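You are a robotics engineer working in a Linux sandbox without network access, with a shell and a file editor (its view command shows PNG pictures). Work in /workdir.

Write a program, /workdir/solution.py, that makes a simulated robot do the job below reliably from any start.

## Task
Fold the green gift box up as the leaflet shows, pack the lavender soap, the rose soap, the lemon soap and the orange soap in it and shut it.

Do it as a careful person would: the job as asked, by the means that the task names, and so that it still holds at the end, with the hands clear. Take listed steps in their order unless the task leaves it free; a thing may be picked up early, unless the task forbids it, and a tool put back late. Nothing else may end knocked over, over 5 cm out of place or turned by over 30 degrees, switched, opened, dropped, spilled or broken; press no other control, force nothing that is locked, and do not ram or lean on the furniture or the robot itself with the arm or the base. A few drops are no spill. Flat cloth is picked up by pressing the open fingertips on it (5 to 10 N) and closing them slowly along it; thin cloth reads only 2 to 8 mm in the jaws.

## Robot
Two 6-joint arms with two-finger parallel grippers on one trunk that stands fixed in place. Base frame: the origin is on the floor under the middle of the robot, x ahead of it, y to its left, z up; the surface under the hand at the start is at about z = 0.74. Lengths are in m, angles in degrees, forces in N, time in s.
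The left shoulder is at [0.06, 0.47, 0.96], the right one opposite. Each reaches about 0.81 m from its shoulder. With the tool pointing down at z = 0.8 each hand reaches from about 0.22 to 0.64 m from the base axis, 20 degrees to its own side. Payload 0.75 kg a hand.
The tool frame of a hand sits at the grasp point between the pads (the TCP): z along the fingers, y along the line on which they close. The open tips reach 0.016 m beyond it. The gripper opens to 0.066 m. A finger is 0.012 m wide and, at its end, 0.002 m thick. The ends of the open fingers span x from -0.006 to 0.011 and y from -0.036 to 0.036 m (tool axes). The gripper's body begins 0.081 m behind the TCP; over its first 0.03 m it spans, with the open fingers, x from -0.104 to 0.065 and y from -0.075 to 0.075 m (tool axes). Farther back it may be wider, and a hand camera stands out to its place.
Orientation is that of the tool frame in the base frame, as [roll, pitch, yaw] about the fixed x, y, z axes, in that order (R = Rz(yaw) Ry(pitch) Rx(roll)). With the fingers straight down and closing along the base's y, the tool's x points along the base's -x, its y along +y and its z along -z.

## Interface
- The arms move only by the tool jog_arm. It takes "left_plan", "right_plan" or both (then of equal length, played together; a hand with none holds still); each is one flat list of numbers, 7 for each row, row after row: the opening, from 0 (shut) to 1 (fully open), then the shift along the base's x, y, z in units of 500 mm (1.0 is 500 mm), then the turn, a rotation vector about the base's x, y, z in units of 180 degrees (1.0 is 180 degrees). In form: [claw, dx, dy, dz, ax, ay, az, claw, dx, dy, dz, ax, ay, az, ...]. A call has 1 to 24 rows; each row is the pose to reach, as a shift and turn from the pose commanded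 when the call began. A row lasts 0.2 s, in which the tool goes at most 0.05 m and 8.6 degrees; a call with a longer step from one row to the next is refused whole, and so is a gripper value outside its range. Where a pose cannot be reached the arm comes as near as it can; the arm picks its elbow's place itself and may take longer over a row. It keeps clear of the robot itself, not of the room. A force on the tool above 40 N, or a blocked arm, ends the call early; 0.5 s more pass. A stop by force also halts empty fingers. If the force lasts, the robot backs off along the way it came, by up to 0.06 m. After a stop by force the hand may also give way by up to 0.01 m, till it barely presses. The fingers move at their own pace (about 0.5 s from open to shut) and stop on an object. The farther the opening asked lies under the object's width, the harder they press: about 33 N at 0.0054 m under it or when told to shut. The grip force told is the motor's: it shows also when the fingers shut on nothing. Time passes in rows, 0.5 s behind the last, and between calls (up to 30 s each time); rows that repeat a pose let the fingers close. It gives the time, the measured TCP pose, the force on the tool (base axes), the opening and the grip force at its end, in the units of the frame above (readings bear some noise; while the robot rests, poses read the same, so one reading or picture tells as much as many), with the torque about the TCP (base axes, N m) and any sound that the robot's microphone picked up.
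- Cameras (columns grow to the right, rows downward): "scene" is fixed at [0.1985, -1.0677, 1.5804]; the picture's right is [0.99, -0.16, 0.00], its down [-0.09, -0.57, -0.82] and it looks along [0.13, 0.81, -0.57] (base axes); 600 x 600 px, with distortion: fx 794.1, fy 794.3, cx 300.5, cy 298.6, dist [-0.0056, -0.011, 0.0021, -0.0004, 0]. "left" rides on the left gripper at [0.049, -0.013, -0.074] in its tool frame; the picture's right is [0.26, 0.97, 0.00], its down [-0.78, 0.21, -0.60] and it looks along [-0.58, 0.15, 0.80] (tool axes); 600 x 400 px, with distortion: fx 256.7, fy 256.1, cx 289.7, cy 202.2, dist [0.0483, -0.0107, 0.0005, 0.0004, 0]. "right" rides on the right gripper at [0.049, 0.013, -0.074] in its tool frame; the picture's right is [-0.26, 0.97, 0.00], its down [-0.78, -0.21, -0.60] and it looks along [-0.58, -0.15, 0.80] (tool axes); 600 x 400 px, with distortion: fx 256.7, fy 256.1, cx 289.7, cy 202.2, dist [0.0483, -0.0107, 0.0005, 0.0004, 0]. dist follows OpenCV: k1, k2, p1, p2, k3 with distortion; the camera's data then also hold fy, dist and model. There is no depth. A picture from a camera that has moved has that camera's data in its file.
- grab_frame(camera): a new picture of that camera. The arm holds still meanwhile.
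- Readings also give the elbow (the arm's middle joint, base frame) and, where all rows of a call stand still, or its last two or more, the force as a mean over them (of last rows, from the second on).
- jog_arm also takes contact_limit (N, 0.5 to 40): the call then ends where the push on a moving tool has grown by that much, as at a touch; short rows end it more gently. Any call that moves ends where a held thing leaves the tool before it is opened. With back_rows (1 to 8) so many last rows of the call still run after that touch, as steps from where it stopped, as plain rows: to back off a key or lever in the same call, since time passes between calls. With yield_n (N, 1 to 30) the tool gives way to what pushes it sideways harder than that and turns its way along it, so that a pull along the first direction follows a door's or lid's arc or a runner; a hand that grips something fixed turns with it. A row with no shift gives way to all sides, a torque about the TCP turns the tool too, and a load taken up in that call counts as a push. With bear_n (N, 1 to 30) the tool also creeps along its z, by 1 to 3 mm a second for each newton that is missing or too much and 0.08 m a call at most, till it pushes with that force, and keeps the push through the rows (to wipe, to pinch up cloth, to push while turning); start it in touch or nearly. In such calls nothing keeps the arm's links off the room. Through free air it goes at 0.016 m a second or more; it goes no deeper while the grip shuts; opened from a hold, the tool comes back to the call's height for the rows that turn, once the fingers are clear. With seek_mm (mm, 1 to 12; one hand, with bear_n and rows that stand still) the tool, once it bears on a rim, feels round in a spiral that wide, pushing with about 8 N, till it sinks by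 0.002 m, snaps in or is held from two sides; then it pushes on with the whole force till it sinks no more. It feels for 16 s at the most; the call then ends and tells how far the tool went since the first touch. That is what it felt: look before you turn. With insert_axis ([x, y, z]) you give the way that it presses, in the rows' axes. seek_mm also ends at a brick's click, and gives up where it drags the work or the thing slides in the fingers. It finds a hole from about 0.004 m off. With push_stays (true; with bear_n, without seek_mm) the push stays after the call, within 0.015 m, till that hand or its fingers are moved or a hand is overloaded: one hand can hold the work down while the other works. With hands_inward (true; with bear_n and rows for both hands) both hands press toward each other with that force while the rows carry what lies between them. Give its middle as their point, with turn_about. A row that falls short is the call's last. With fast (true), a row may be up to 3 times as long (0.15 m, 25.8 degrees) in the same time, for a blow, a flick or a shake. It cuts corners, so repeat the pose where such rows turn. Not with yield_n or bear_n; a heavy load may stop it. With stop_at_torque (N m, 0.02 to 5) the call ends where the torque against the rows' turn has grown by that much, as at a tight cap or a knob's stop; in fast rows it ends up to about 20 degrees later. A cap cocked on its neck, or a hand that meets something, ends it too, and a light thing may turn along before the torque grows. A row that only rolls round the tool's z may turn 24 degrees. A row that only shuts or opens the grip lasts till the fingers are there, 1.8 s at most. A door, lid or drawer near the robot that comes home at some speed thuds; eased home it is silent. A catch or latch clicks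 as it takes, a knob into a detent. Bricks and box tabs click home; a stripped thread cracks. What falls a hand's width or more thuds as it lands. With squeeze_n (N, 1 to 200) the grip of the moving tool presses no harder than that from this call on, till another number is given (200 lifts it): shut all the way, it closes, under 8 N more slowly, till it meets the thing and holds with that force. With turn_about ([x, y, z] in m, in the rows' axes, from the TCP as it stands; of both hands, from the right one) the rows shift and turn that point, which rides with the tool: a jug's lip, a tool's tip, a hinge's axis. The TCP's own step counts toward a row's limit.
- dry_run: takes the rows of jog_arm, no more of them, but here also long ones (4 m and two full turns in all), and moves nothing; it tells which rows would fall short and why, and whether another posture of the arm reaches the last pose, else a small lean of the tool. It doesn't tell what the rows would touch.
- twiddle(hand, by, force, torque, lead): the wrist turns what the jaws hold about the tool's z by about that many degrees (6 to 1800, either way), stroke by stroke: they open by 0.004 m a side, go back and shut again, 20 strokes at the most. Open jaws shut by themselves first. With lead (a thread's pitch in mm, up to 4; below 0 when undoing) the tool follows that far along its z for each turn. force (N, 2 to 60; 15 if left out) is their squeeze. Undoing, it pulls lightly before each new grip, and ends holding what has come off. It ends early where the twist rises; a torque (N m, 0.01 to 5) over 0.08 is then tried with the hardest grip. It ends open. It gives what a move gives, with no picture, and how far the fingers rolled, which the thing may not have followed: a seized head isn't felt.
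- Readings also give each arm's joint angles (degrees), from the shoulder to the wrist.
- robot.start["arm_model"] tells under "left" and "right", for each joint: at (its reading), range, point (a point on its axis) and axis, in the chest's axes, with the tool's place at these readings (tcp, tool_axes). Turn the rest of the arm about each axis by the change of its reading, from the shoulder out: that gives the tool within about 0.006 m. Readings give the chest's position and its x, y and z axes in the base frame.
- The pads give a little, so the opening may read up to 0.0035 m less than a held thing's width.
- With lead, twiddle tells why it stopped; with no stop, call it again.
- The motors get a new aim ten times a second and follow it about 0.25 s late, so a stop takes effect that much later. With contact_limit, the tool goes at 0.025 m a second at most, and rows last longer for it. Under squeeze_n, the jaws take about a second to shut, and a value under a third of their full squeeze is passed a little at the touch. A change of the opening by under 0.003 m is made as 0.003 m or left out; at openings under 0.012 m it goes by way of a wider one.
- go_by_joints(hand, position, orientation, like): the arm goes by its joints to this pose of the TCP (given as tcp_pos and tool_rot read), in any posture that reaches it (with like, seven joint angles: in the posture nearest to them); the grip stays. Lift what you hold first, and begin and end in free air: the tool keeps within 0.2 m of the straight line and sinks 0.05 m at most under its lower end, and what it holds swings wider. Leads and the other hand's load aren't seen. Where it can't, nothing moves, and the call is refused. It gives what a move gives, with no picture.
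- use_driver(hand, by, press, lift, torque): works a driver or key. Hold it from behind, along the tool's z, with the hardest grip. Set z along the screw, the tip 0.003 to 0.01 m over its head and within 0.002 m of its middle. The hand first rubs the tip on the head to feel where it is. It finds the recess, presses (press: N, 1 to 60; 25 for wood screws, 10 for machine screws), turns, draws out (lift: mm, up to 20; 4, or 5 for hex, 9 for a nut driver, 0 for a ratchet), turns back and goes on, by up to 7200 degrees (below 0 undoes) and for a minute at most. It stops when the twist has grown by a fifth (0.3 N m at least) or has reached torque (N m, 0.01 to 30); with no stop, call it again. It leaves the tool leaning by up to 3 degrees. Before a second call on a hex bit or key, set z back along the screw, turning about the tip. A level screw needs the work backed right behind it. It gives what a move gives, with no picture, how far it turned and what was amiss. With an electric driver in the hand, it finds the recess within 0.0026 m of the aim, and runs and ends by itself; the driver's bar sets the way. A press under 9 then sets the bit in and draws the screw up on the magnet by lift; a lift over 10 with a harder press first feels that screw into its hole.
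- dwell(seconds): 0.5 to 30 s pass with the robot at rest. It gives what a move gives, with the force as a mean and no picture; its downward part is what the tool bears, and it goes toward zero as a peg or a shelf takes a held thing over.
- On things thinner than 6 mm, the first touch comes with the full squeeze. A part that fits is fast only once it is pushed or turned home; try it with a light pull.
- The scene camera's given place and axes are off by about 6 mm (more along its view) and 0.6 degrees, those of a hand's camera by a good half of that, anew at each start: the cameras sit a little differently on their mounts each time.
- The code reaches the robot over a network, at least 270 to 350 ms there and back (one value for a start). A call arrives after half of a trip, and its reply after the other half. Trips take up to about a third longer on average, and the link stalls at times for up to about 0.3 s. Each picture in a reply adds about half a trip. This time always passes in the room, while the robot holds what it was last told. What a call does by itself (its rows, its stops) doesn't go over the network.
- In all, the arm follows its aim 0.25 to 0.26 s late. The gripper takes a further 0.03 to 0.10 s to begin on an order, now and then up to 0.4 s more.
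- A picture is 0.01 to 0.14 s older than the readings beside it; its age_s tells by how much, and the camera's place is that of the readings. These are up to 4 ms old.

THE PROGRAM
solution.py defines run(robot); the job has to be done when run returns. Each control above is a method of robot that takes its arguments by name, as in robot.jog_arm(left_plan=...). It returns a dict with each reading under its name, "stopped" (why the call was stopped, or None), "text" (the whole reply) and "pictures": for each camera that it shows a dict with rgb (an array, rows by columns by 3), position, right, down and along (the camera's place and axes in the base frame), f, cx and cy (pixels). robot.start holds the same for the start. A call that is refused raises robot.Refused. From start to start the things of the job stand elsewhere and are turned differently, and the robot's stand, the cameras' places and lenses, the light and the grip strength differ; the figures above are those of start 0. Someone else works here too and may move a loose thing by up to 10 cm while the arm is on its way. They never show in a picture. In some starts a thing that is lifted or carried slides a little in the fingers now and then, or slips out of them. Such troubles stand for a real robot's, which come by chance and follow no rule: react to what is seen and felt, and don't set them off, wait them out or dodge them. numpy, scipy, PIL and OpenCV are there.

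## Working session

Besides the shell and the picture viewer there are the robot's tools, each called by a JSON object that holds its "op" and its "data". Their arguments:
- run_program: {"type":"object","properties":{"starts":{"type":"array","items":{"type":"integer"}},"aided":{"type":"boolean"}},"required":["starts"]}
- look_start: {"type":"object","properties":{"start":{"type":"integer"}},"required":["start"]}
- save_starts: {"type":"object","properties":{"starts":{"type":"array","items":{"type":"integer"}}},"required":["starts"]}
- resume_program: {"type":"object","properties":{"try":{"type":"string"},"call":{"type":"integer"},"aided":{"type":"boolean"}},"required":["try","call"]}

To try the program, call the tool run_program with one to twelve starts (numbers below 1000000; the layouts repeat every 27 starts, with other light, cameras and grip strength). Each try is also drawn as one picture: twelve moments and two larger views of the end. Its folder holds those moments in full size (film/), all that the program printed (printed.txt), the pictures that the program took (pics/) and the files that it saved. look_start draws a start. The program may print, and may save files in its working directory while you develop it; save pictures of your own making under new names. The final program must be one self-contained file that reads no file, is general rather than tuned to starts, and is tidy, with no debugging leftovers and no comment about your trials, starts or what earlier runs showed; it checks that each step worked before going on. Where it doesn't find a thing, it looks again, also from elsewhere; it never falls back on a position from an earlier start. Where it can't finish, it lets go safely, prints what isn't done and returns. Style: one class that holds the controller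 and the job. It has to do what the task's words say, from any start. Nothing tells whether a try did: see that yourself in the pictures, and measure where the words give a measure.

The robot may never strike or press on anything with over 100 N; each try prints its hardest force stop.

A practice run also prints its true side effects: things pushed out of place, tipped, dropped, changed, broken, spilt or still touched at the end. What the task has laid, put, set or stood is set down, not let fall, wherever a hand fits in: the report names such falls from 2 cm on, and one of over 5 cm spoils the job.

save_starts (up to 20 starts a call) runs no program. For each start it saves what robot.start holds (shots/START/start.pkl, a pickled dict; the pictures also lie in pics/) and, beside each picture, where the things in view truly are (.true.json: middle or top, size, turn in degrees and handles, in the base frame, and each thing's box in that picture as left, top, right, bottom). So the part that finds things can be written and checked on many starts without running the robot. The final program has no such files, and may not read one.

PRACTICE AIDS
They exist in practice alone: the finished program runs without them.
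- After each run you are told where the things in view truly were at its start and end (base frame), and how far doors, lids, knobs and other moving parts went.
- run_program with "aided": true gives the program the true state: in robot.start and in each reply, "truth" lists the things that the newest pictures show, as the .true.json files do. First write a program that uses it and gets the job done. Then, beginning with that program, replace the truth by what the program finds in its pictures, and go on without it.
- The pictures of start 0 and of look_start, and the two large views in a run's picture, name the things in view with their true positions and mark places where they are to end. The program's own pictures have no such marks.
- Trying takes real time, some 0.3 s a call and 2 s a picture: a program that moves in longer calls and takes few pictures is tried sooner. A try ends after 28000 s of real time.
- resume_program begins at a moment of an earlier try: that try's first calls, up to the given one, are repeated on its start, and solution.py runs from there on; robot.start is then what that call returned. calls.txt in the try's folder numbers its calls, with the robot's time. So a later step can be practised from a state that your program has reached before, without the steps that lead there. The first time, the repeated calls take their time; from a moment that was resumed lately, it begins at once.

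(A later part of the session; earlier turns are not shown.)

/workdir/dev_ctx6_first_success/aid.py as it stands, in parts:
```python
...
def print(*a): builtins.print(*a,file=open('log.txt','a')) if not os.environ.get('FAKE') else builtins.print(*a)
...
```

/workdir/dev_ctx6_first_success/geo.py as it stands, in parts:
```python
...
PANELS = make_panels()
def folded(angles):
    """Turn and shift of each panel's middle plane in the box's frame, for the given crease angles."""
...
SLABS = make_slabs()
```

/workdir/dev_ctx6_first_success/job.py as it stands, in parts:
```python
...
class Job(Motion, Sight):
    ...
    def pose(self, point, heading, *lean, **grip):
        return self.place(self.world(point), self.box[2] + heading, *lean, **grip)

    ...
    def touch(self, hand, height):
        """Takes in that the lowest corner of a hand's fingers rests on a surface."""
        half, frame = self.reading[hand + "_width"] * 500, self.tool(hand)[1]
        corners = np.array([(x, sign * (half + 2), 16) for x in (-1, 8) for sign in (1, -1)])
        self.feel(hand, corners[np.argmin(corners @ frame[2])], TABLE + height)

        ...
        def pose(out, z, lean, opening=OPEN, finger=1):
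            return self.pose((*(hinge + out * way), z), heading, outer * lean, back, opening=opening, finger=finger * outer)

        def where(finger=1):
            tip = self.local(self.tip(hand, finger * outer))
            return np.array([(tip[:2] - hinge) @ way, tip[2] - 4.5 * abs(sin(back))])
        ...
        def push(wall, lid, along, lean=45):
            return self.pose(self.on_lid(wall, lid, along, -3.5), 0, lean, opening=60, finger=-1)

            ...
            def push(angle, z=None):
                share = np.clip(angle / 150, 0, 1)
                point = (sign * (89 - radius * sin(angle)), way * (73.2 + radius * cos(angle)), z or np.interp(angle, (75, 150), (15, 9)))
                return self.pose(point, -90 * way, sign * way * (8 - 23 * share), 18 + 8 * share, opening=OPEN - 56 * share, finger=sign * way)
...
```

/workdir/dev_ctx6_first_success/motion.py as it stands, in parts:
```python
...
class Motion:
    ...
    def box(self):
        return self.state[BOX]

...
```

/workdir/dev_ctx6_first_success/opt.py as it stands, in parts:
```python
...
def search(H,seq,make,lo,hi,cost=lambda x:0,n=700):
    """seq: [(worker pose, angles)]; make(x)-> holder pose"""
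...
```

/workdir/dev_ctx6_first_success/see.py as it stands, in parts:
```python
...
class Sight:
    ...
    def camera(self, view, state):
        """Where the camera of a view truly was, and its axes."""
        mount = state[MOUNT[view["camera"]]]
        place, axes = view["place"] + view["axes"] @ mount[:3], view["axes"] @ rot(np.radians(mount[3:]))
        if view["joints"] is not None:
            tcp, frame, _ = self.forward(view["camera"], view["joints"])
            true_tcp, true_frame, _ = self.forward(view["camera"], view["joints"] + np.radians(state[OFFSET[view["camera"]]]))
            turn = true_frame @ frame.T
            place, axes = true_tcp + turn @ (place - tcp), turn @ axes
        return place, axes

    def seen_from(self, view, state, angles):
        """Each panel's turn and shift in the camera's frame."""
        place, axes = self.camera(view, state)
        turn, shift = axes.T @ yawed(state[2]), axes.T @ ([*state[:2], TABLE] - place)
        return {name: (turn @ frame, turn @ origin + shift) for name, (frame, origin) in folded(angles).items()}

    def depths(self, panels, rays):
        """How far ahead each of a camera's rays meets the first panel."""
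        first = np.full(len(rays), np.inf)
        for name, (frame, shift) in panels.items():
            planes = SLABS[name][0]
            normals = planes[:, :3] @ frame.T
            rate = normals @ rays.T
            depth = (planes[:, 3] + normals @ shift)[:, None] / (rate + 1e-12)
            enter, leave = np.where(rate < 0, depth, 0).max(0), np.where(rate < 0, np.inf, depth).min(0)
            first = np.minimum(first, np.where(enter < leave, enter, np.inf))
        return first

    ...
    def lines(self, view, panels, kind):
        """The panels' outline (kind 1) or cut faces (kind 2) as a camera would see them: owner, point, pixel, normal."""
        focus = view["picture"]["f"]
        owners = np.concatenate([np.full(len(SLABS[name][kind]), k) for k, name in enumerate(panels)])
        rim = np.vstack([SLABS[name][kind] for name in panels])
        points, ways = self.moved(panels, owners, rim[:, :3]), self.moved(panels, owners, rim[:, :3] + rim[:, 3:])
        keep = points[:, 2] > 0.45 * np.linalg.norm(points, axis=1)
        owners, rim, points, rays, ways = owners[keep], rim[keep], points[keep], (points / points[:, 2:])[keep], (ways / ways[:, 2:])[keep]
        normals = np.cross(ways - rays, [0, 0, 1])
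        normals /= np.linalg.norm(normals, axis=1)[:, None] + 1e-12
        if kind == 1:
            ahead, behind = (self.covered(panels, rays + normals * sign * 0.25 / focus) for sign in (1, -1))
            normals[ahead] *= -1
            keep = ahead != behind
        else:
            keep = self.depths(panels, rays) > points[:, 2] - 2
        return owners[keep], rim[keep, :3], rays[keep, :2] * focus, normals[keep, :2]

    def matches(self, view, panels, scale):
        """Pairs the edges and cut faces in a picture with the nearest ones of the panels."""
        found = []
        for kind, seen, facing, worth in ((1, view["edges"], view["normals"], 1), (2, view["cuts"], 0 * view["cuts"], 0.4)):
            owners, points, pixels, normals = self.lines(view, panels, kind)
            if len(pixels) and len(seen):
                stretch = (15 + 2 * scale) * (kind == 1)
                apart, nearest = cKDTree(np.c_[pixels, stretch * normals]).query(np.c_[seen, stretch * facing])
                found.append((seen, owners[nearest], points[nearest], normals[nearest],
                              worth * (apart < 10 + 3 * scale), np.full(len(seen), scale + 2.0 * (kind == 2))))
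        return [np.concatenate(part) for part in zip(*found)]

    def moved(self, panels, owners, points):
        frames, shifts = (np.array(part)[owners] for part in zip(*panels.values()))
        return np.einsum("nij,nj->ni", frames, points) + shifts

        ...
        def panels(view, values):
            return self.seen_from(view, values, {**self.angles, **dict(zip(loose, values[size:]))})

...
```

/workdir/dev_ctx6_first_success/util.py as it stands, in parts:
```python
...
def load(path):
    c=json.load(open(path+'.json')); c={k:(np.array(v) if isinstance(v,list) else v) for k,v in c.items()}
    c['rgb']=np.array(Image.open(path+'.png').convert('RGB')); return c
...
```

```bash
cd /workdir; mkdir -p src; cat > src/a_head.py <<'E'
"""Folds the green gift box from its flat blank, packs the four soaps and shuts it. Lengths are in mm, angles in degrees."""
import re

import cv2
import numpy as np
from scipy import ndimage
from scipy.linalg import block_diag
from scipy.spatial import cKDTree
from scipy.spatial.distance import cdist
from scipy.spatial.transform import Rotation

HANDS = ("left", "right")
OTHER = {"left": "right", "right": "left"}
SHOULDER = {"left": np.array([60, 470, 960.0]), "right": np.array([60, -470, 960.0])}
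JOINTS = [0, 1, 3, 4, 5, 6]
STIFFNESS = np.array([3, 2.8, 6.5, 1.0, 0.9, 0.2])
TABLE = 740.0
OPEN = 66.0
UP = np.array([0, 0, 1.0])
DOWN = np.diag([-1.0, 1.0, -1.0])

# What is estimated from the pictures: the box's x, y and yaw, the errors of the joints' readings and of the cameras' mounts.
BOX = slice(0, 3)
OFFSET = {"left": slice(3, 9), "right": slice(9, 15)}
MOUNT = {"left": slice(15, 21), "right": slice(21, 27), "scene": slice(27, 33)}
SPREAD = np.r_[1, 1, 1, [1, 1, 1, 2.5, 2.5, 1.5] * 2, [2.5, 2.5, 2.5, 0.3, 0.3, 0.3] * 2, 5, 5, 8, 0.5, 0.5, 0.5]

# Where the hands look down from: x, y, height and heading.
LOOKOUTS = ({"left": (320, 210, 210, -30), "right": (320, -230, 210, 30)},
            {"left": (330, 60, 250, -15), "right": (400, -350, 250, 0)},
            {"left": (400, 300, 260, -50), "right": (340, -80, 260, 10)})

# Each soap's colour, as the logarithms of its red and blue against its green, and its place in the box.
SOAPS = {"lavender": (0.18 + 0.41j, (36, 31)), "rose": (0.30 + 0.08j, (-36, 31)),
         "lemon": (0.07 - 0.61j, (36, -23)), "orange": (0.38 - 0.52j, (-36, -23))}


def sin(degrees):
    return np.sin(np.radians(degrees))


def cos(degrees):
    return np.cos(np.radians(degrees))


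def bearing(vector):
    return np.degrees(np.arctan2(vector[1], vector[0]))


def rot(vector):
    """Rotation matrix of a rotation vector in radians."""
    return cv2.Rodrigues(np.asarray(vector, float))[0]


def log(matrix):
    """Rotation vector, in radians, of a rotation matrix."""
    return Rotation.from_matrix(matrix).as_rotvec()


def yawed(degrees):
    return rot([0, 0, np.radians(degrees)])


E
python3 - <<'E'
g=open('/workdir/dev/geo.py').read().lstrip('\n')
open('/workdir/src/a_head.py','a').write(g.rstrip('\n')+'\n\n\n')
E
cat > src/b_motion.py <<'E'
class GiftBoxPacker:
    """The arms' controller, the reading of the pictures, and the job.

    A pose is a TCP, the tool's axes and an opening. The box's own frame lies in the middle of its base, with its first
    axis toward the right side and its second toward the lid."""

    def __init__(self, robot):
        self.robot, self.reading = robot, robot.start
        self.chain, self.aim, self.bias, self.push = {}, {}, {}, {}
        self.opening, self.goal, self.force, self.strain = {}, {}, {}, {}
        for hand in HANDS:
            model = robot.start["arm_model"][hand]
            chest, axes = SHOULDER[hand] * UP, np.array(model["axis"])[JOINTS]
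            self.chain[hand] = dict(
                zero=np.radians(np.array(model["at"])[JOINTS]),
                points=np.array(model["point"])[JOINTS] * 1000 + chest,
                axes=axes / np.linalg.norm(axes, axis=1)[:, None],
                tcp=np.array(model["tcp"]) * 1000 + chest,
                frame=rot(log(np.array(model["tool_axes"]).T)),
                limits=np.radians(np.array(model["range"])[JOINTS]))
            self.aim[hand], self.goal[hand] = self.joints(hand), self.joints(hand)
            self.bias[hand], self.push[hand], self.strain[hand] = np.zeros((3, 6))
            self.force[hand], self.opening[hand] = np.zeros(3), self.width(hand)
        self.white = {camera: self.cast(picture) for camera, picture in robot.start["pictures"].items()}
        self.state, self.doubt = np.zeros(len(SPREAD)), np.diag(SPREAD ** 2)
        self.angles, self.locked = dict.fromkeys(PANELS, 0.0), set()
        self.views, self.soaps, self.carried = [], {}, None
        self.clicks, self.secured = 0, False

    # ---------------------------------------------------------------- the arms

    def joints(self, hand):
        return np.radians(np.array(self.reading[hand + "_joint angles"])[JOINTS])

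    def width(self, hand):
        return self.reading[hand + "_width"] * 1000

    def offset(self, hand):
        return np.radians(self.state[OFFSET[hand]])

    def forward(self, hand, q):
        """TCP, tool axes and Jacobian of an arm at the joint angles q."""
        chain = self.chain[hand]
        frame, shift, axes, points = np.eye(3), np.zeros(3), [], []
        for axis, point, angle in zip(chain["axes"], chain["points"], q - chain["zero"]):
            axes.append(frame @ axis)
            points.append(frame @ point + shift)
            turn = rot(axis * angle)
            shift = shift + frame @ (point - turn @ point)
            frame = frame @ turn
        tcp = frame @ chain["tcp"] + shift
        axes = np.array(axes)
        return tcp, frame @ chain["frame"], np.vstack([np.cross(axes, tcp - points).T, axes.T])

    def inverse(self, hand, tcp, frame, q):
        """Joint angles near q that give a pose."""
        weight = np.array([1, 1, 1, 200, 200, 200.0])
        for _ in range(40):
            at, axes, jacobian = self.forward(hand, q)
            error = np.r_[tcp - at, log(frame @ axes.T)] * weight
            if np.abs(error).max() < 0.01:
                return q
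            jacobian = jacobian * weight[:, None]
            step = np.linalg.solve(jacobian.T @ jacobian + np.eye(6), jacobian.T @ error)
            q = np.clip(q + step * min(1, 0.3 / np.abs(step).max()), *self.chain[hand]["limits"].T)
        raise RuntimeError(f"the {hand} hand does not reach {tcp.round()}")

    def reaches(self, hand, pose):
        """Whether a pose leaves the wrist well within reach, and clear of the trunk."""
        wrist = pose[0] - 200 * pose[1][:, 2]
        return wrist[0] > 250 and 240 < np.linalg.norm(wrist - SHOULDER[hand]) < 588

    def tool(self, hand):
        """The pose that a hand is in."""
        return (*self.forward(hand, self.joints(hand) + self.offset(hand))[:2], self.opening[hand])

    def target(self, hand):
        """The pose that a hand was sent to."""
        return (*self.forward(hand, self.goal[hand] + self.offset(hand))[:2], self.opening[hand])

    def tip(self, hand, finger=0):
        tcp, frame, _ = self.tool(hand)
        return tcp + frame @ [3.5, finger * self.width(hand) / 2, 16]

    def trace(self, hand, way, pace):
        """Joint readings and openings, row by row, along straight legs through the given poses."""
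        (tcp, frame, opening), q, rows = self.target(hand), self.goal[hand] + self.offset(hand), []
        for to, axes, width in way:
            turn = log(axes @ frame.T)
            count = int(np.ceil(max(np.linalg.norm(to - tcp) / pace, np.degrees(np.linalg.norm(turn)) / min(6, pace / 3), 1e-3)))
            for k in np.arange(1, count + 1) / count:
                q = self.inverse(hand, tcp + k * (to - tcp), rot(k * turn) @ frame, q)
                rows.append((q - self.offset(hand), opening + k * (width - opening)))
            tcp, frame, opening = to, axes, width
        return rows

    def move(self, ways, pace=22.0, free=(), forces=None, **options):
        """Takes the hands through poses, pace mm a row, while what their fingertips push with changes to the given
        forces. From the hands that are free of any contact it learns how far their joints lag."""
        forces = forces or {}
        plans = {hand: [(self.goal[hand], self.opening[hand])] for hand in forces}
        plans.update({hand: self.trace(hand, way, pace) for hand, way in ways.items()})
        change = {hand: forces.get(hand, self.force[hand]) - self.force[hand] for hand in plans}
        count = max(max(len(plans[hand]), int(np.linalg.norm(change[hand]) / 4) + 1) for hand in plans)
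        last, steps = {hand: (self.aim[hand], self.opening[hand]) for hand in plans}, []
        for k in range(count):
            step = {hand: self.lead(hand, *rows[min(k, len(rows) - 1)], self.force[hand] + change[hand] / count)
                    for hand, rows in plans.items()}
            parts = 1
            for hand in plans:
                (a, axes, _), (b, turned, _) = self.forward(hand, last[hand][0]), self.forward(hand, step[hand][0])
                parts = int(np.ceil(max(parts, np.linalg.norm(b - a) / 45, np.degrees(np.linalg.norm(log(turned @ axes.T))) / 7.5)))
            for share in np.arange(1, parts + 1) / parts:
                steps.append({hand: [a + share * (b - a) for a, b in zip(last[hand], step[hand])] for hand in plans})
            last = step
        for first in range(0, len(steps), 24):
            self.play(steps[first:first + 24], options)
        for hand in free:
            self.bias[hand] += 0.2 * (self.joints(hand) - self.goal[hand]) * (np.abs(self.push[hand]) == 1)

    def go(self, hand, *way, pace=8, free=False, force=None, **options):
        """Moves one hand."""
        self.move({hand: way}, pace, [hand] if free else [], None if force is None else {hand: force}, **options)

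    def lead(self, hand, goal, opening, force):
        """The aim that takes the soft joints to a goal against the arm's weight, their friction and a force."""
        _, axes, jacobian = self.forward(hand, goal)
        lever = (np.cross(jacobian[3:].T, 130 * axes[:, 2])[:, 2] - jacobian[2]) / 1000
        torque = (jacobian[:3].T + np.cross(jacobian[3:].T, 16 * axes[:, 2])) @ force / 1000
        sag = np.array([0, -0.2, 0.35, -0.03, 0.03, 0]) + lever * [0, 3.4, 0, 6.3, 4, 0]
        band = np.array([0.18, 0.33 + 1.9 * abs(lever[1] - torque[1] / 25), 0.45, 0.17, 0.26, 0.17])
        band *= 1 + 0.02 * np.linalg.norm(force)
        strain = torque / STIFFNESS
        step = np.degrees(goal - self.goal[hand]) + strain - self.strain[hand]
        self.push[hand] = np.clip(self.push[hand] + step / 0.15, -1, 1)
        self.goal[hand], self.opening[hand], self.force[hand], self.strain[hand] = goal, opening, force, strain
        return goal - self.bias[hand] + np.radians(strain - sag + band * self.push[hand]), opening

    def call(self, control, **arguments):
        try:
            self.reading = control(**arguments)
        except self.robot.Refused as refusal:
            raise RuntimeError(str(refusal)) from refusal
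        self.clicks += str(self.reading.get("heard")).count("click")

    def play(self, steps, options):
        """Sends rows of joint aims and openings. Where they are cut short, it goes on from where the hands are."""
        arguments = {}
        for hand in steps[0]:
            tcp, frame, _ = self.forward(hand, self.aim[hand])
            flat = []
            for aim, opening in (step[hand] for step in steps):
                to, axes, _ = self.forward(hand, aim)
                flat += [min(max(opening / OPEN, 0), 1), *((to - tcp) / 500), *(log(axes @ frame.T) / np.pi)]
            arguments[hand + "_plan"] = [float(value) for value in flat]
        self.call(self.robot.jog_arm, **arguments, **options)
        why = self.reading["stopped"] or ("a row fell short" if "short" in self.reading["text"] else "")
        row = re.search(r"row (\d+)", why)
        for hand, (aim, opening) in steps[min(int(row.group(1)), len(steps)) - 1 if row else -1].items():
            self.aim[hand] = aim
            if why:
                self.goal[hand], self.opening[hand] = self.joints(hand), opening
                self.force[hand], self.strain[hand], self.push[hand] = np.zeros(3), np.zeros(6), np.zeros(6)
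                if hand in why or OTHER[hand] not in why:
                    self.aim[hand] = self.joints(hand)
        if why:
            raise RuntimeError(why)

    def anchor(self, hand, pose):
        """Goes to a pose by the joints; the commanded pose is exactly known from then on."""
        tcp, frame, _ = pose
        self.call(self.robot.go_by_joints, hand=hand, position=(tcp / 1000).tolist(),
                  orientation=Rotation.from_matrix(frame).as_euler("xyz", degrees=True).tolist(),
                  like=[float(angle) for angle in self.reading[hand + "_joint angles"] * (np.arange(7) < 4)] )
        self.aim[hand] = self.inverse(hand, tcp, frame, self.joints(hand))
        self.goal[hand], self.push[hand] = self.joints(hand), np.zeros(6)
        self.force[hand], self.strain[hand] = np.zeros(3), np.zeros(6)

    def wait(self, seconds):
        self.call(self.robot.dwell, seconds=seconds)

E
grep -h -i "STOP" runs/*/log.txt | cut -c1-260 | sort | uniq | head -20; grep -h -A3 "hardest" runs/053*/printed.txt | head
```

```text
      HEARD jog_arm {'stops so far': '1, the hardest at 46 N'}
    raise RuntimeError("a move was stopped")
    raise Stopped(why or "a row fell short")
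<run_path>.Stopped: stopped in row 2 (right hand): the force on the tool passed its limit at 46 N (the readings are from after the stop); the commanded pose is now the measured one
<run_path>.Stopped: stopped in row 3 (left hand): the force on the tool passed its limit at 40 N (the readings are from after the stop); the commanded pose is now the measured one
RuntimeError: a move was stopped
STOP ['time_s: 119.2', "right joints allow a turn about the tool's z of: [170.0, -170.0]", 'stops so far: 2, the hardest at 40 N', 'stopped in row 1 (right hand): the force on the tool passed its limit at 40 N (the readings are from after the stop); the comman
STOP ['time_s: 89.7', "right joints allow a turn about the tool's z of: [170.0, -170.0]", 'stops so far: 1, the hardest at 40 N', 'stopped in row 1 (right hand): the force on the tool passed its limit at 40 N (the readings are from after the stop); the command
STOP stopped in row 2 (left hand): the force on the tool passed its limit at 48 N (the readings are from after the stop); the commanded pose is now the measured one []
STOP stopped in row 2 (right hand): the force on the tool passed its limit at 40 N (the readings are from after the stop); the commanded pose is now the me []
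STOP stopped in row 2 (right hand): the force on the tool passed its limit at 40 N (the readings are from after the stop); the commanded pose is now the measured one []
STOP stopped in row 2 (right hand): the force on the tool passed its limit at 46 N (the readings are from after the stop); the commanded pose is now the me []
STOP stopped in row 3 (left hand): the force on the tool passed its limit at 40 N (the readings are from after the stop); the commanded pose is now the mea []
STOP stopped in row 4 (left hand): the force on the tool passed its limit at 40 N (the readings []
STOP stopped in row 4 (left hand): the force on the tool passed its limit at 46 N (the readings []
STOP stopped in row 4 (right hand): the held thing left the tool; the commanded pose is now the []
```

```bash
cd /workdir; python3 - <<'E'
p='src/b_motion.py'; s=open(p).read()
a=s.index('        tcp, frame, _ = pose\n        self.call(self.robot.go_by_joints'); b=s.index('        self.goal[hand], self.push[hand] = self.joints(hand), np.zeros(6)\n        self.force')
s=s[:a]+'''        tcp, frame, _ = pose
        aim = self.inverse(hand, tcp, frame, self.chain[hand]["zero"])
        self.call(self.robot.go_by_joints, hand=hand, position=(tcp / 1000).tolist(), like=np.insert(np.degrees(aim), 2, 0).tolist(),
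                  orientation=Rotation.from_matrix(frame).as_euler("xyz", degrees=True).tolist())
        self.aim[hand] = aim
'''+s[b:]
open(p,'w').write(s)
E
cat > src/c_see.py <<'E'
    # ---------------------------------------------------------------- the pictures

    @property
    def box(self):
        return self.state[BOX]

    def world(self, points, box=None):
        x, y, yaw = self.box if box is None else box
        return np.asarray(points, float) @ yawed(yaw).T + [x, y, TABLE]

    def local(self, points):
        return (np.asarray(points, float) - [*self.box[:2], TABLE]) @ yawed(self.box[2])

    def cast(self, picture):
        """A camera's colour cast, from a picture that shows mostly the table."""
        pixels = picture["rgb"][picture["rgb"].max(2) < 253].astype(float)
        logs = np.log(pixels[pixels.min(1) >= np.percentile(pixels.min(1), 85)] + 8)
        return np.median(logs - logs[:, 1:2], 0)

    def grab(self, camera):
        """A new picture with what is needed of it: its tints, where it shows card or bare table, and the card's edges."""
        picture = self.robot.grab_frame(camera=camera)["pictures"][camera]
        image = cv2.GaussianBlur(picture["rgb"].astype(np.float32), (0, 0), 0.8)
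        logs, light, peak = np.log(image + 8), image.min(2), image.max(2)
        level, tint = np.percentile(light, 93), logs - logs[..., 1:2] - self.white[camera]
        green = ndimage.binary_opening((tint[..., 0] < -0.3) & (tint[..., 2] < -0.1), np.ones((3, 3)))
        bare = (np.abs(tint).max(2) < 0.13) & (light > 0.4 * level) | (peak > 250) & (light > 200)
        view = dict(camera=camera, picture=picture, green=green, bare=bare, place=np.array(picture["position"]) * 1000,
                    tint=(tint[..., 0] + 1j * tint[..., 2]) * (peak > 0.3 * level),
                    axes=rot(log(np.c_[picture["right"], picture["down"], picture["along"]])),
                    joints=self.joints(camera) if camera in HANDS else None)
        slope = np.dstack([cv2.Sobel(image[..., 0], cv2.CV_32F, *order) for order in ((1, 0), (0, 1))]) / 8
        steep = np.linalg.norm(slope, axis=2)
        y, x = np.nonzero(ndimage.binary_dilation(green, iterations=4) & (steep > 4))
        at, normal = np.c_[x, y], slope[y, x] / steep[y, x, None]

        def beside(field, distance):
            return ndimage.map_coordinates(field.astype(np.float32), (at + distance * normal).T[::-1], order=1)

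        before, here, after = beside(steep, -1), steep[y, x], beside(steep, 1)
        keep = (here > before) & (here >= after) & (beside(bare, 4) > 0.6) & (beside(green, -4) > 0.6)
        edges = (at + normal * (0.5 * (before - after) / (before - 2 * here + after - 1e-6))[:, None])[keep]
        step = len(edges) // 500 + 1
        view["edges"], view["normals"] = self.rays(view, edges[::step])[:, :2] * picture["f"], normal[keep][::step]
        brown = (tint[..., 0] - 1.7 * tint[..., 2] > 0.4) & (tint[..., 0] > -0.2) & (image[..., 0] > 0.15 * level)
        brown &= ~ndimage.maximum_filter(ndimage.minimum_filter(brown, 11), 19) & ndimage.maximum_filter(green, 11)
        cuts = np.argwhere(brown)[:, ::-1]
        view["cuts"] = self.rays(view, cuts[::len(cuts) // 300 + 1])[:, :2] * picture["f"]
        return view

    def rays(self, view, pixels):
        picture = view["picture"]
        lens = np.array([[picture["f"], 0, picture["cx"]], [0, picture["fy"], picture["cy"]], [0, 0, 1]])
        if not len(pixels):
            return np.zeros((0, 3))
        flat = cv2.undistortPoints(np.asarray(pixels, float)[:, None], lens, np.array(picture["dist"], float))[:, 0]
        return np.c_[flat, np.ones(len(flat))]

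    def camera(self, view, state):
        """Where the camera of a view truly was, and its axes."""
        mount = state[MOUNT[view["camera"]]]
        place, axes = view["place"] + view["axes"] @ mount[:3], view["axes"] @ rot(np.radians(mount[3:]))
        if view["joints"] is not None:
            tcp, frame, _ = self.forward(view["camera"], view["joints"])
            true_tcp, true_frame, _ = self.forward(view["camera"], view["joints"] + np.radians(state[OFFSET[view["camera"]]]))
            turn = true_frame @ frame.T
            place, axes = true_tcp + turn @ (place - tcp), turn @ axes
        return place, axes

    def sample(self, view, field, points):
        """A field's values where a picture shows the given points, and zero where it does not."""
        (place, axes), picture = self.camera(view, self.state), view["picture"]
        x, y, z = np.moveaxis((points - place) @ axes, -1, 0)
        z = np.maximum(z, 1)
        square = np.minimum((x * x + y * y) / (z * z), 3)
        scale = picture["f"] * (1 + square * (picture["dist"][0] + square * picture["dist"][1])) / z
        rows, columns = y * scale + picture["cy"] + 1.5, x * scale + picture["cx"] + 1.5
        return np.pad(field, 1)[np.clip(rows, 0, field.shape[0] + 1).astype(int), np.clip(columns, 0, field.shape[1] + 1).astype(int)]

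    def seen_from(self, view, state, angles):
        """Each panel's turn and shift in the camera's frame."""
        place, axes = self.camera(view, state)
        turn, shift = axes.T @ yawed(state[2]), axes.T @ ([*state[:2], TABLE] - place)
        return {name: (turn @ frame, turn @ origin + shift) for name, (frame, origin) in folded(angles).items()}

    def depths(self, panels, rays):
        """How far ahead each of a camera's rays meets the first panel."""
        first = np.full(len(rays), np.inf)
        for name, (frame, shift) in panels.items():
            planes = SLABS[name][0]
            normals = planes[:, :3] @ frame.T
            rate = normals @ rays.T
            depth = (planes[:, 3] + normals @ shift)[:, None] / (rate + 1e-12)
            enter, leave = np.where(rate < 0, depth, 0).max(0), np.where(rate < 0, np.inf, depth).min(0)
            first = np.minimum(first, np.where(enter < leave, enter, np.inf))
        return first

    def moved(self, panels, owners, points):
        frames, shifts = (np.array(part)[owners] for part in zip(*panels.values()))
        return np.einsum("nij,nj->ni", frames, points) + shifts

    def lines(self, view, panels, kind):
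        """The panels' outline (kind 1) or cut faces (kind 2) as a camera would see them: owner, point, pixel, normal."""
        focus = view["picture"]["f"]
        owners = np.concatenate([np.full(len(SLABS[name][kind]), k) for k, name in enumerate(panels)])
        rim = np.vstack([SLABS[name][kind] for name in panels])
        points, ways = self.moved(panels, owners, rim[:, :3]), self.moved(panels, owners, rim[:, :3] + rim[:, 3:])
        keep = points[:, 2] > 0.45 * np.linalg.norm(points, axis=1)
        owners, rim, points, ways = owners[keep], rim[keep], points[keep], ways[keep]
        rays = points / points[:, 2:]
        normals = np.cross(ways / ways[:, 2:] - rays, UP)
        normals /= np.linalg.norm(normals, axis=1)[:, None] + 1e-12
        if kind == 1:
            ahead, behind = (self.depths(panels, rays + normals * sign * 0.25 / focus) < np.inf for sign in (1, -1))
            normals[ahead] *= -1
            keep = ahead != behind
        else:
            keep = self.depths(panels, rays) > points[:, 2] - 2
        return owners[keep], rim[keep, :3], rays[keep, :2] * focus, normals[keep, :2]

    def matches(self, view, panels, scale):
        """Pairs the edges and cut faces in a picture with the nearest ones of the panels."""
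        found = []
        for kind, seen, facing, worth in ((1, view["edges"], view["normals"], 1), (2, view["cuts"], 0 * view["cuts"], 0.4)):
            owners, points, pixels, normals = self.lines(view, panels, kind)
            if len(pixels) and len(seen):
                stretch = (15 + 2 * scale) * (kind == 1)
                apart, nearest = cKDTree(np.c_[pixels, stretch * normals]).query(np.c_[seen, stretch * facing])
                found.append((seen, owners[nearest], points[nearest], normals[nearest],
                              worth * (apart < 10 + 3 * scale), np.full(len(seen), scale + 2.0 * (kind == 2))))
        return [np.concatenate(part) for part in zip(*found)]

    def fit(self, views, angles, loose, doubt):
        """Fits the state and the loose creases, each with its spread, to the outlines seen."""
        size = len(self.state)
        prior = np.r_[self.state, [angles[name] for name in loose]]
        trust = block_diag(np.linalg.inv(doubt), np.diag(np.array(list(loose.values()), float) ** -2))
        values, indices = prior.copy(), np.arange(len(prior))

        def creases(trial):
            return {**angles, **dict(zip(loose, trial[size:]))}

        for scale in np.repeat((25, 12, 6, 3, 1.5, 1, 1), 2):
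            known, pull = trust.copy(), trust @ (prior - values)
            for view in views:
                matches = self.matches(view, self.seen_from(view, values, creases(values)), scale)
                if not matches:
                    continue
                seen, owners, points, normals, worth, width = matches

                def miss(trial):
                    at = self.moved(self.seen_from(view, trial, creases(trial)), owners, points)
                    return np.sum((seen - at[:, :2] / at[:, 2:] * view["picture"]["f"]) * normals, 1)

                error, slopes = miss(values), np.zeros((len(seen), len(values)))
                for k in np.r_[indices[BOX], indices[MOUNT[view["camera"]]], indices[OFFSET[view["camera"]]], indices[size:]]:
                    slopes[:, k] = (error - miss(values + 0.02 * (indices == k))) / 0.02
                weight = worth / (1 + (error / width) ** 2) ** 2 / (12 * min(scale, 3) ** 2)
                known += slopes.T @ (slopes * weight[:, None])
                pull += slopes.T @ (error * weight)
            values += np.linalg.solve(known, pull)
        return values[:size], np.linalg.inv(known)[:size, :size], creases(values)

    def misfit(self, views, state, angles):
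        """The share of the card's pixels that a state and crease angles do not explain. Green things apart from the
        box and white things inside it do not count."""
        wrong = total = 40
        for view in views:
            y, x = np.mgrid[:view["green"].shape[0]:5, :view["green"].shape[1]:5].reshape(2, -1)
            covered = self.depths(self.seen_from(view, state, angles), self.rays(view, np.c_[x, y])) < np.inf
            for mask, right in ((view["green"], covered), (view["bare"], ~covered)):
                patch = ndimage.label(mask)[0][y, x]
                share = np.bincount(patch, right) / np.maximum(np.bincount(patch), 1)
                amiss = np.sum((patch > 0) & (share[patch] > 0.1) & ~right)
                wrong, total = wrong + amiss, total + amiss
            total += np.sum(covered & view["green"][y, x])
        return wrong / total

    def explain(self, views, guesses, moved, limit):
        """Fits the box to pictures, starting from each guess of some creases in turn, and takes the best fit over if it
        is good enough."""
        doubt = self.doubt + np.diag(np.r_[moved, moved, moved / 4, [0.05] * 12, [0] * 18] ** 2)
        loose = {name: 6 for name, angle in self.angles.items() if abs(angle) > 3 and name not in self.locked}
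        fits = [self.fit(views, {**self.angles, **guess}, {**loose, **dict.fromkeys(guess, 12)}, doubt) for guess in guesses or [{}]]
        misfits = [self.misfit(views, state, angles) for state, _, angles in fits]
        self.note(misfits=misfits, fits=fits)
        if min(misfits) < limit:
            self.state, self.doubt, self.angles = fits[np.argmin(misfits)]
        return min(misfits) < limit

    def look(self, hand, guesses=(), moved=6):
        """Measures the box from near by with a hand's camera."""
        if not self.explain([self.grab(hand)], guesses, moved, 0.25):
            raise RuntimeError("the box is not as it was")

    def search(self, views):
        """Puts the box where on the table its panels cover the most card and the least bare table."""
        points = []
        for name, (frame, shift) in folded(self.angles).items():
            rim = SLABS[name][1][::16, :3]
            points.extend((0.85 * rim + 0.15 * rim.mean(0)) @ frame.T + shift)
        grid, best = np.mgrid[200:620:10, -160:380:10, :1].reshape(3, -1).T, -np.inf
        for yaw in range(-70, 71, 5):
            cloud = self.world(points, (0, 0, yaw)) + grid[:, None]
            score = sum(self.sample(view, view["green"].astype(int) - view["bare"], cloud).sum(1) for view in views)
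            if score.max() > best:
                best, self.box[:] = score.max(), (*grid[score.argmax(), :2], yaw)

    def feel(self, hand, height):
        """Takes in that the lowest corner of a hand's fingers rests on a surface."""
        tcp, frame, jacobian = self.forward(hand, self.joints(hand) + self.offset(hand))
        corners = np.array([(x, sign * (self.width(hand) / 2 + 2), 16) for x in (-1, 8) for sign in (1, -1)]) @ frame.T
        corner, slope = corners[np.argmin(corners[:, 2])], np.zeros(len(self.state))
        slope[OFFSET[hand]] = np.radians(jacobian[2] + np.cross(jacobian[3:].T, corner)[:, 2])
        gain = self.doubt @ slope / (slope @ self.doubt @ slope + 0.5 ** 2)
        self.state = self.state + gain * (TABLE + height - tcp[2] - corner[2])
        self.doubt = self.doubt - np.outer(gain, slope @ self.doubt)

    def soaps_in(self, view, floor=0):
        """The x, y and yaw of each soap that a picture shows whole: two ends of its colour that span its size."""
        (place, axes), found = self.camera(view, self.state), {}
        for name, (colour, _) in SOAPS.items():
            ratio = view["tint"] / colour
            patches = ndimage.label(ndimage.binary_opening((ratio.real > 0.5) & (np.abs(np.angle(ratio, deg=True)) < 15)))[0]
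            sizes, ends, best = np.bincount(patches.ravel()), [], 7
            for label in [label for label in np.argsort(-sizes)[:9] if label and sizes[label] > 25]:
                rays = self.rays(view, np.argwhere(patches == label)[:, ::-1]) @ axes.T
                if rays[:, 2].max() < -0.3:
                    ends.append((place + rays * (TABLE + floor + 9 - place[2]) / rays[:, 2:])[:, :2].astype(np.float32))
            for one, other in itertools.combinations(ends, 2):
                centre, size, yaw = cv2.minAreaRect(np.vstack([one, other]))
                between = yawed(yaw)[:2, :2].T @ (one.mean(0) - other.mean(0))
                if abs(between[1]) > abs(between[0]):
                    size, yaw = size[::-1], yaw + 90
                flanks = np.abs(yawed(yaw)[:2, :2].T @ (centre - place[:2])) * 18 / (place[2] - TABLE - floor - 9)
                miss = np.abs((size - 0.85 * flanks - (59, 39))).max()
                self.note(soap=(view["camera"], name, centre, yaw, size - 0.85 * flanks - (59, 39), np.linalg.norm(between)))
                if miss < best and 36 < np.linalg.norm(between) < 58:
                    best, found[name] = miss, np.array([*centre, (yaw + 90) % 180 - 90])
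        return found

E
sed -i 's/^import re$/import itertools\nimport re/' src/a_head.py
cat > dev/lib.py <<'E'
import os,sys,types,json,pickle,glob
os.environ['FAKE']='1'
exec(''.join(open(f).read() for f in sorted(glob.glob('/workdir/src/[a-y]_*.py'))))
class Shots:
    Refused=KeyError
    def __init__(s,st): s.start=st
    def grab_frame(s,camera): return s.start
def shot(n): return pickle.load(open(f'/workdir/shots/{n}/start.pkl','rb'))
def things(n):
    T={}
    for f in glob.glob(f'/workdir/shots/{n}/pics/*.true.json'):
        for t in json.load(open(f))['things']: T[t['name']]=t
    return T
E
cat > dev/p1.py <<'E'
exec(open('dev/lib.py').read()); import time
np.set_printoptions(precision=1,suppress=True,linewidth=200)
TP=json.load(open('dev/true_pose.json')); R={'left':[],'right':[],'scene':[]}
class S(GiftBoxPacker):
    def note(s,soap=None,misfits=None,**k):
        if misfits: s.mis=min(misfits)
        if soap and np.abs(soap[4]).max()<12 and 30<soap[5]<65: s.c.append(soap)
for n in range(27):
    s=S(Shots(shot(n))); s.c=[]; V=[s.grab(c) for c in ('left','right','scene')]
    b=np.array(TP[str(n)] if isinstance(TP,dict) else TP[n],float); b[:2]*=1000
    t=time.time(); s.search(V); e=s.box-b; t1=time.time(); ok=s.explain(V[:2],(),20,.3); T=things(n); o=[]
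    for v in V:
        for k,p in s.soaps_in(v).items():
            q=T.get(k+' soap')
            if not q: o.append((k,p)); continue
            d=np.r_[p[:2]-np.array(q['centre'][:2])*1000,(p[2]-q['yaw']+90)%180-90]; o.append(v['camera'][0]+k[:2]+':'+','.join('%d'%x for x in d))
    for c in s.c: R[c[0]].append([*c[4],c[5]])
    print(n,e,s.box-b,'%.2f'%s.mis,'%.1f %.1f'%(t1-t,time.time()-t1),*o)
for c in R: print(c,len(R[c]),np.percentile(R[c],[0,10,50,90,100],axis=0).T)
E
python3 dev/p1.py
```

```text
0 [-18.1   8.6   1. ] [ 7.5 -1.4  0.2] 0.02 1.8 0.5 lle:9,-2,0 lor:-1,-8,-38 rla:3,37,-5 ror:4,27,-6 sla:-16,1,0 sro:-17,2,2 sle:-17,3,0 sor:-16,0,0
1 [-7.1 27.5 -0.4] [9.3 0.2 0.2] 0.02 1.7 0.5 rla:5,0,-1 rro:6,-2,0 ror:12,-2,-1 sro:-1,5,0 sle:2,5,4
2 [18.4  3.  -4.3] [ 3.4 -3.4 -0.7] 0.02 1.6 0.5 lro:-2,0,-2 lor:-3,-1,-1 rla:0,0,0 rro:1,-1,0 rle:1,-2,0 ror:0,0,0 sla:-10,8,0 sor:-11,9,-2
3 [13.4 15.2  1.3] [-2.7  6.6  3.9] 0.06 2.4 0.5 lla:16,2,3 ror:-32,-16,2 sle:7,-7,-1
4 [-11.3   8.    1.2] [-1.1  1.7  1.4] 0.02 2.1 0.5 lla:7,3,1 ror:3,23,0 sla:0,8,0 sro:0,9,0 sle:1,9,1 sor:2,7,0
5 [10.2  4.4 -2.1] [-2.  -4.8 -1.5] 0.02 1.8 0.5 lro:-15,-4,18 rla:-9,-5,0 rro:-12,-7,0 ror:-8,-10,-2 sro:9,-6,3 sle:8,-4,0 sor:7,-3,-1
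6 [-19.1  24.2   1.6] [-4.6 -0.2  0.9] 0.02 2.1 0.5 lle:1,1,0 ror:0,0,0 sla:-2,1,-1 sro:-2,0,0 sle:-2,0,-1 sor:-2,0,0
7 [11.5 -0.1 -1.7] [ 0.9  1.3 -0.4] 0.02 2.3 0.5 rle:1,-1,0 ror:-1,0,0 sla:18,-13,-1 sle:17,-8,1 sor:19,-10,1
8 [-22.1  17.7   6.4] [1.9 4.4 1.8] 0.02 2.2 0.5 lle:10,0,2 rla:12,4,1 rle:8,3,0 ror:10,10,1 sla:5,8,1 sro:5,9,-3 sle:5,9,0 sor:8,12,-4
9 [-10.2  16.2  -3.1] [ 6.7 -1.8 -1.8] 0.03 1.8 0.5 lle:-1,-3,-1 rla:1,0,-1 rro:-1,-1,0 rle:-4,-2,0 sla:3,-7,0 sro:3,-7,1 sle:3,-6,0 sor:4,-8,1
10 [-28.1  -4.1  13.1] [-9.8  0.   1.6] 0.02 1.9 0.5 lro:0,0,1 rla:1,1,1 rro:-2,2,1 rle:0,0,0 ror:-4,0,1 sla:-10,-3,0 sle:-8,-2,0
11 [-24.4   7.3   6.2] [-3.9  2.1 -0.2] 0.01 2.1 0.5 rla:-4,-2,0 rro:-5,-1,0 ror:-4,0,0 sla:4,9,-3 sle:5,6,-2
12 [ 2.1  6.4 -3.3] [ 6.3 -2.9 -1.2] 0.03 2.0 0.5 rle:-2,0,0 sro:7,0,-1 sle:8,-1,0
13 [ 3.4 39.   1.1] [11.9  4.9 -2.1] 0.02 1.7 0.5 lro:5,2,-1 rla:0,2,-2 rro:4,1,-1 rle:2,5,-2 sro:6,27,2 sor:3,27,-2
14 [-3.   8.9  1. ] [ 7.2 -1.7  0.8] 0.02 1.8 0.5 lla:13,-1,1 rla:16,1,1 rro:12,-1,0 rle:12,0,1 ror:17,-2,0 sla:6,-4,4 sro:5,-7,2 sle:5,-6,4
15 [-10.6  16.7  -0.7] [-6.5 -6.2  2.8] 0.02 1.7 0.5 lla:9,-2,3 lro:6,-1,2 rla:9,-1,2 rro:5,0,3 rle:3,3,2 ror:11,4,2 sla:-3,10,0 sro:-5,10,-1 sle:-4,13,1 sor:-2,10,1
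16 [32.2  9.8 -4.1] [ 2.5 -7.2 -0.5] 0.02 1.7 0.5 lro:0,-5,0 rla:3,-8,1 ror:1,-8,1 sro:7,19,0 sle:10,22,0 sor:5,18,2
17 [-3.3 26.9 -0.8] [-2.5  2.3 -0.6] 0.01 1.8 0.5 rla:-12,1,-1 rro:-10,4,-1 rle:-4,2,-1 ror:-2,-12,-24 sla:7,5,0 sle:6,5,-1
18 [-2.6 12.3 -4.3] [ 0.3 -2.  -0.1] 0.02 1.7 0.5 rle:2,-4,-2 ror:-1,-2,0
19 [ 5.1 -5.8  2.2] [-10.7  -7.7   0. ] 0.02 1.8 0.5 lla:-8,-7,0 rro:-13,-8,0 rle:-15,-13,-1 ror:-17,-11,-1 sla:18,-16,-4 sro:11,-12,0 sle:14,-15,-1 sor:11,-13,0
20 [-8.9  1.1 -1.1] [ 1.1 -9.5  2.4] 0.02 1.6 0.5 rro:18,-10,2 ror:22,-6,2 sle:-6,-22,0 sor:-9,-25,-27
21 [-29.5   1.8   3.4] [-8.1  2.8  2.2] 0.01 1.7 0.5 rro:4,1,2 rle:6,4,1 sla:-18,-3,0 sro:-17,-2,0 sor:-16,-3,1
22 [ 6.3 13.  -1.5] [-1.2 -0.1  1.2] 0.02 2.0 0.5 rla:11,-3,1 rro:2,-2,0 rle:5,-2,1 ror:5,0,0 sla:-4,-2,0 sle:-5,-4,-1
23 [-10.8  16.9   1.5] [-14.6  -2.3   3.4] 0.02 2.2 0.5 lla:-3,-10,3 lle:2,-8,3 ror:6,4,2 sla:0,0,0 sro:-1,2,0 sle:-1,0,0 sor:-3,2,0
24 [-0.5 14.1 -0.2] [2.  5.1 1.8] 0.02 2.0 0.5 rro:9,5,0 rle:-3,14,40 ror:9,5,0 sla:-8,13,0 sro:-10,12,0 sor:-12,10,-1
25 [-17.   33.6  -0.5] [ 0.4  7.7 -1.1] 0.02 2.2 0.5 lla:-2,8,0 rla:-3,4,0 rro:-2,7,0 rle:-3,5,0 ror:-3,5,0 sro:1,0,0
26 [-7.5 -7.8 -2. ] [-0.7  3.7 -0.9] 0.02 1.9 0.5 rla:2,0,0 rro:-3,1,0 rle:-2,2,-1 ror:-4,3,0 sla:8,4,-2 sro:7,4,-1 sle:6,5,2 sor:6,4,0
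left 22 [[-2.8 -1.8 -0.2  3.4  7.6]
 [-9.5 -3.7 -0.5  0.9  2.6]
 [43.8 45.7 47.6 51.3 54.8]]
right 77 [[-5.9 -0.8  0.9  2.7  8. ]
 [-8.2 -2.3  0.3  1.9  3.2]
 [45.4 45.9 47.  50.3 58.8]]
scene 77 [[-8.7 -3.7 -0.2  1.9  5.5]
 [-8.6 -4.6 -0.9  1.   1.6]
 [44.8 45.9 48.8 54.3 56.4]]
```

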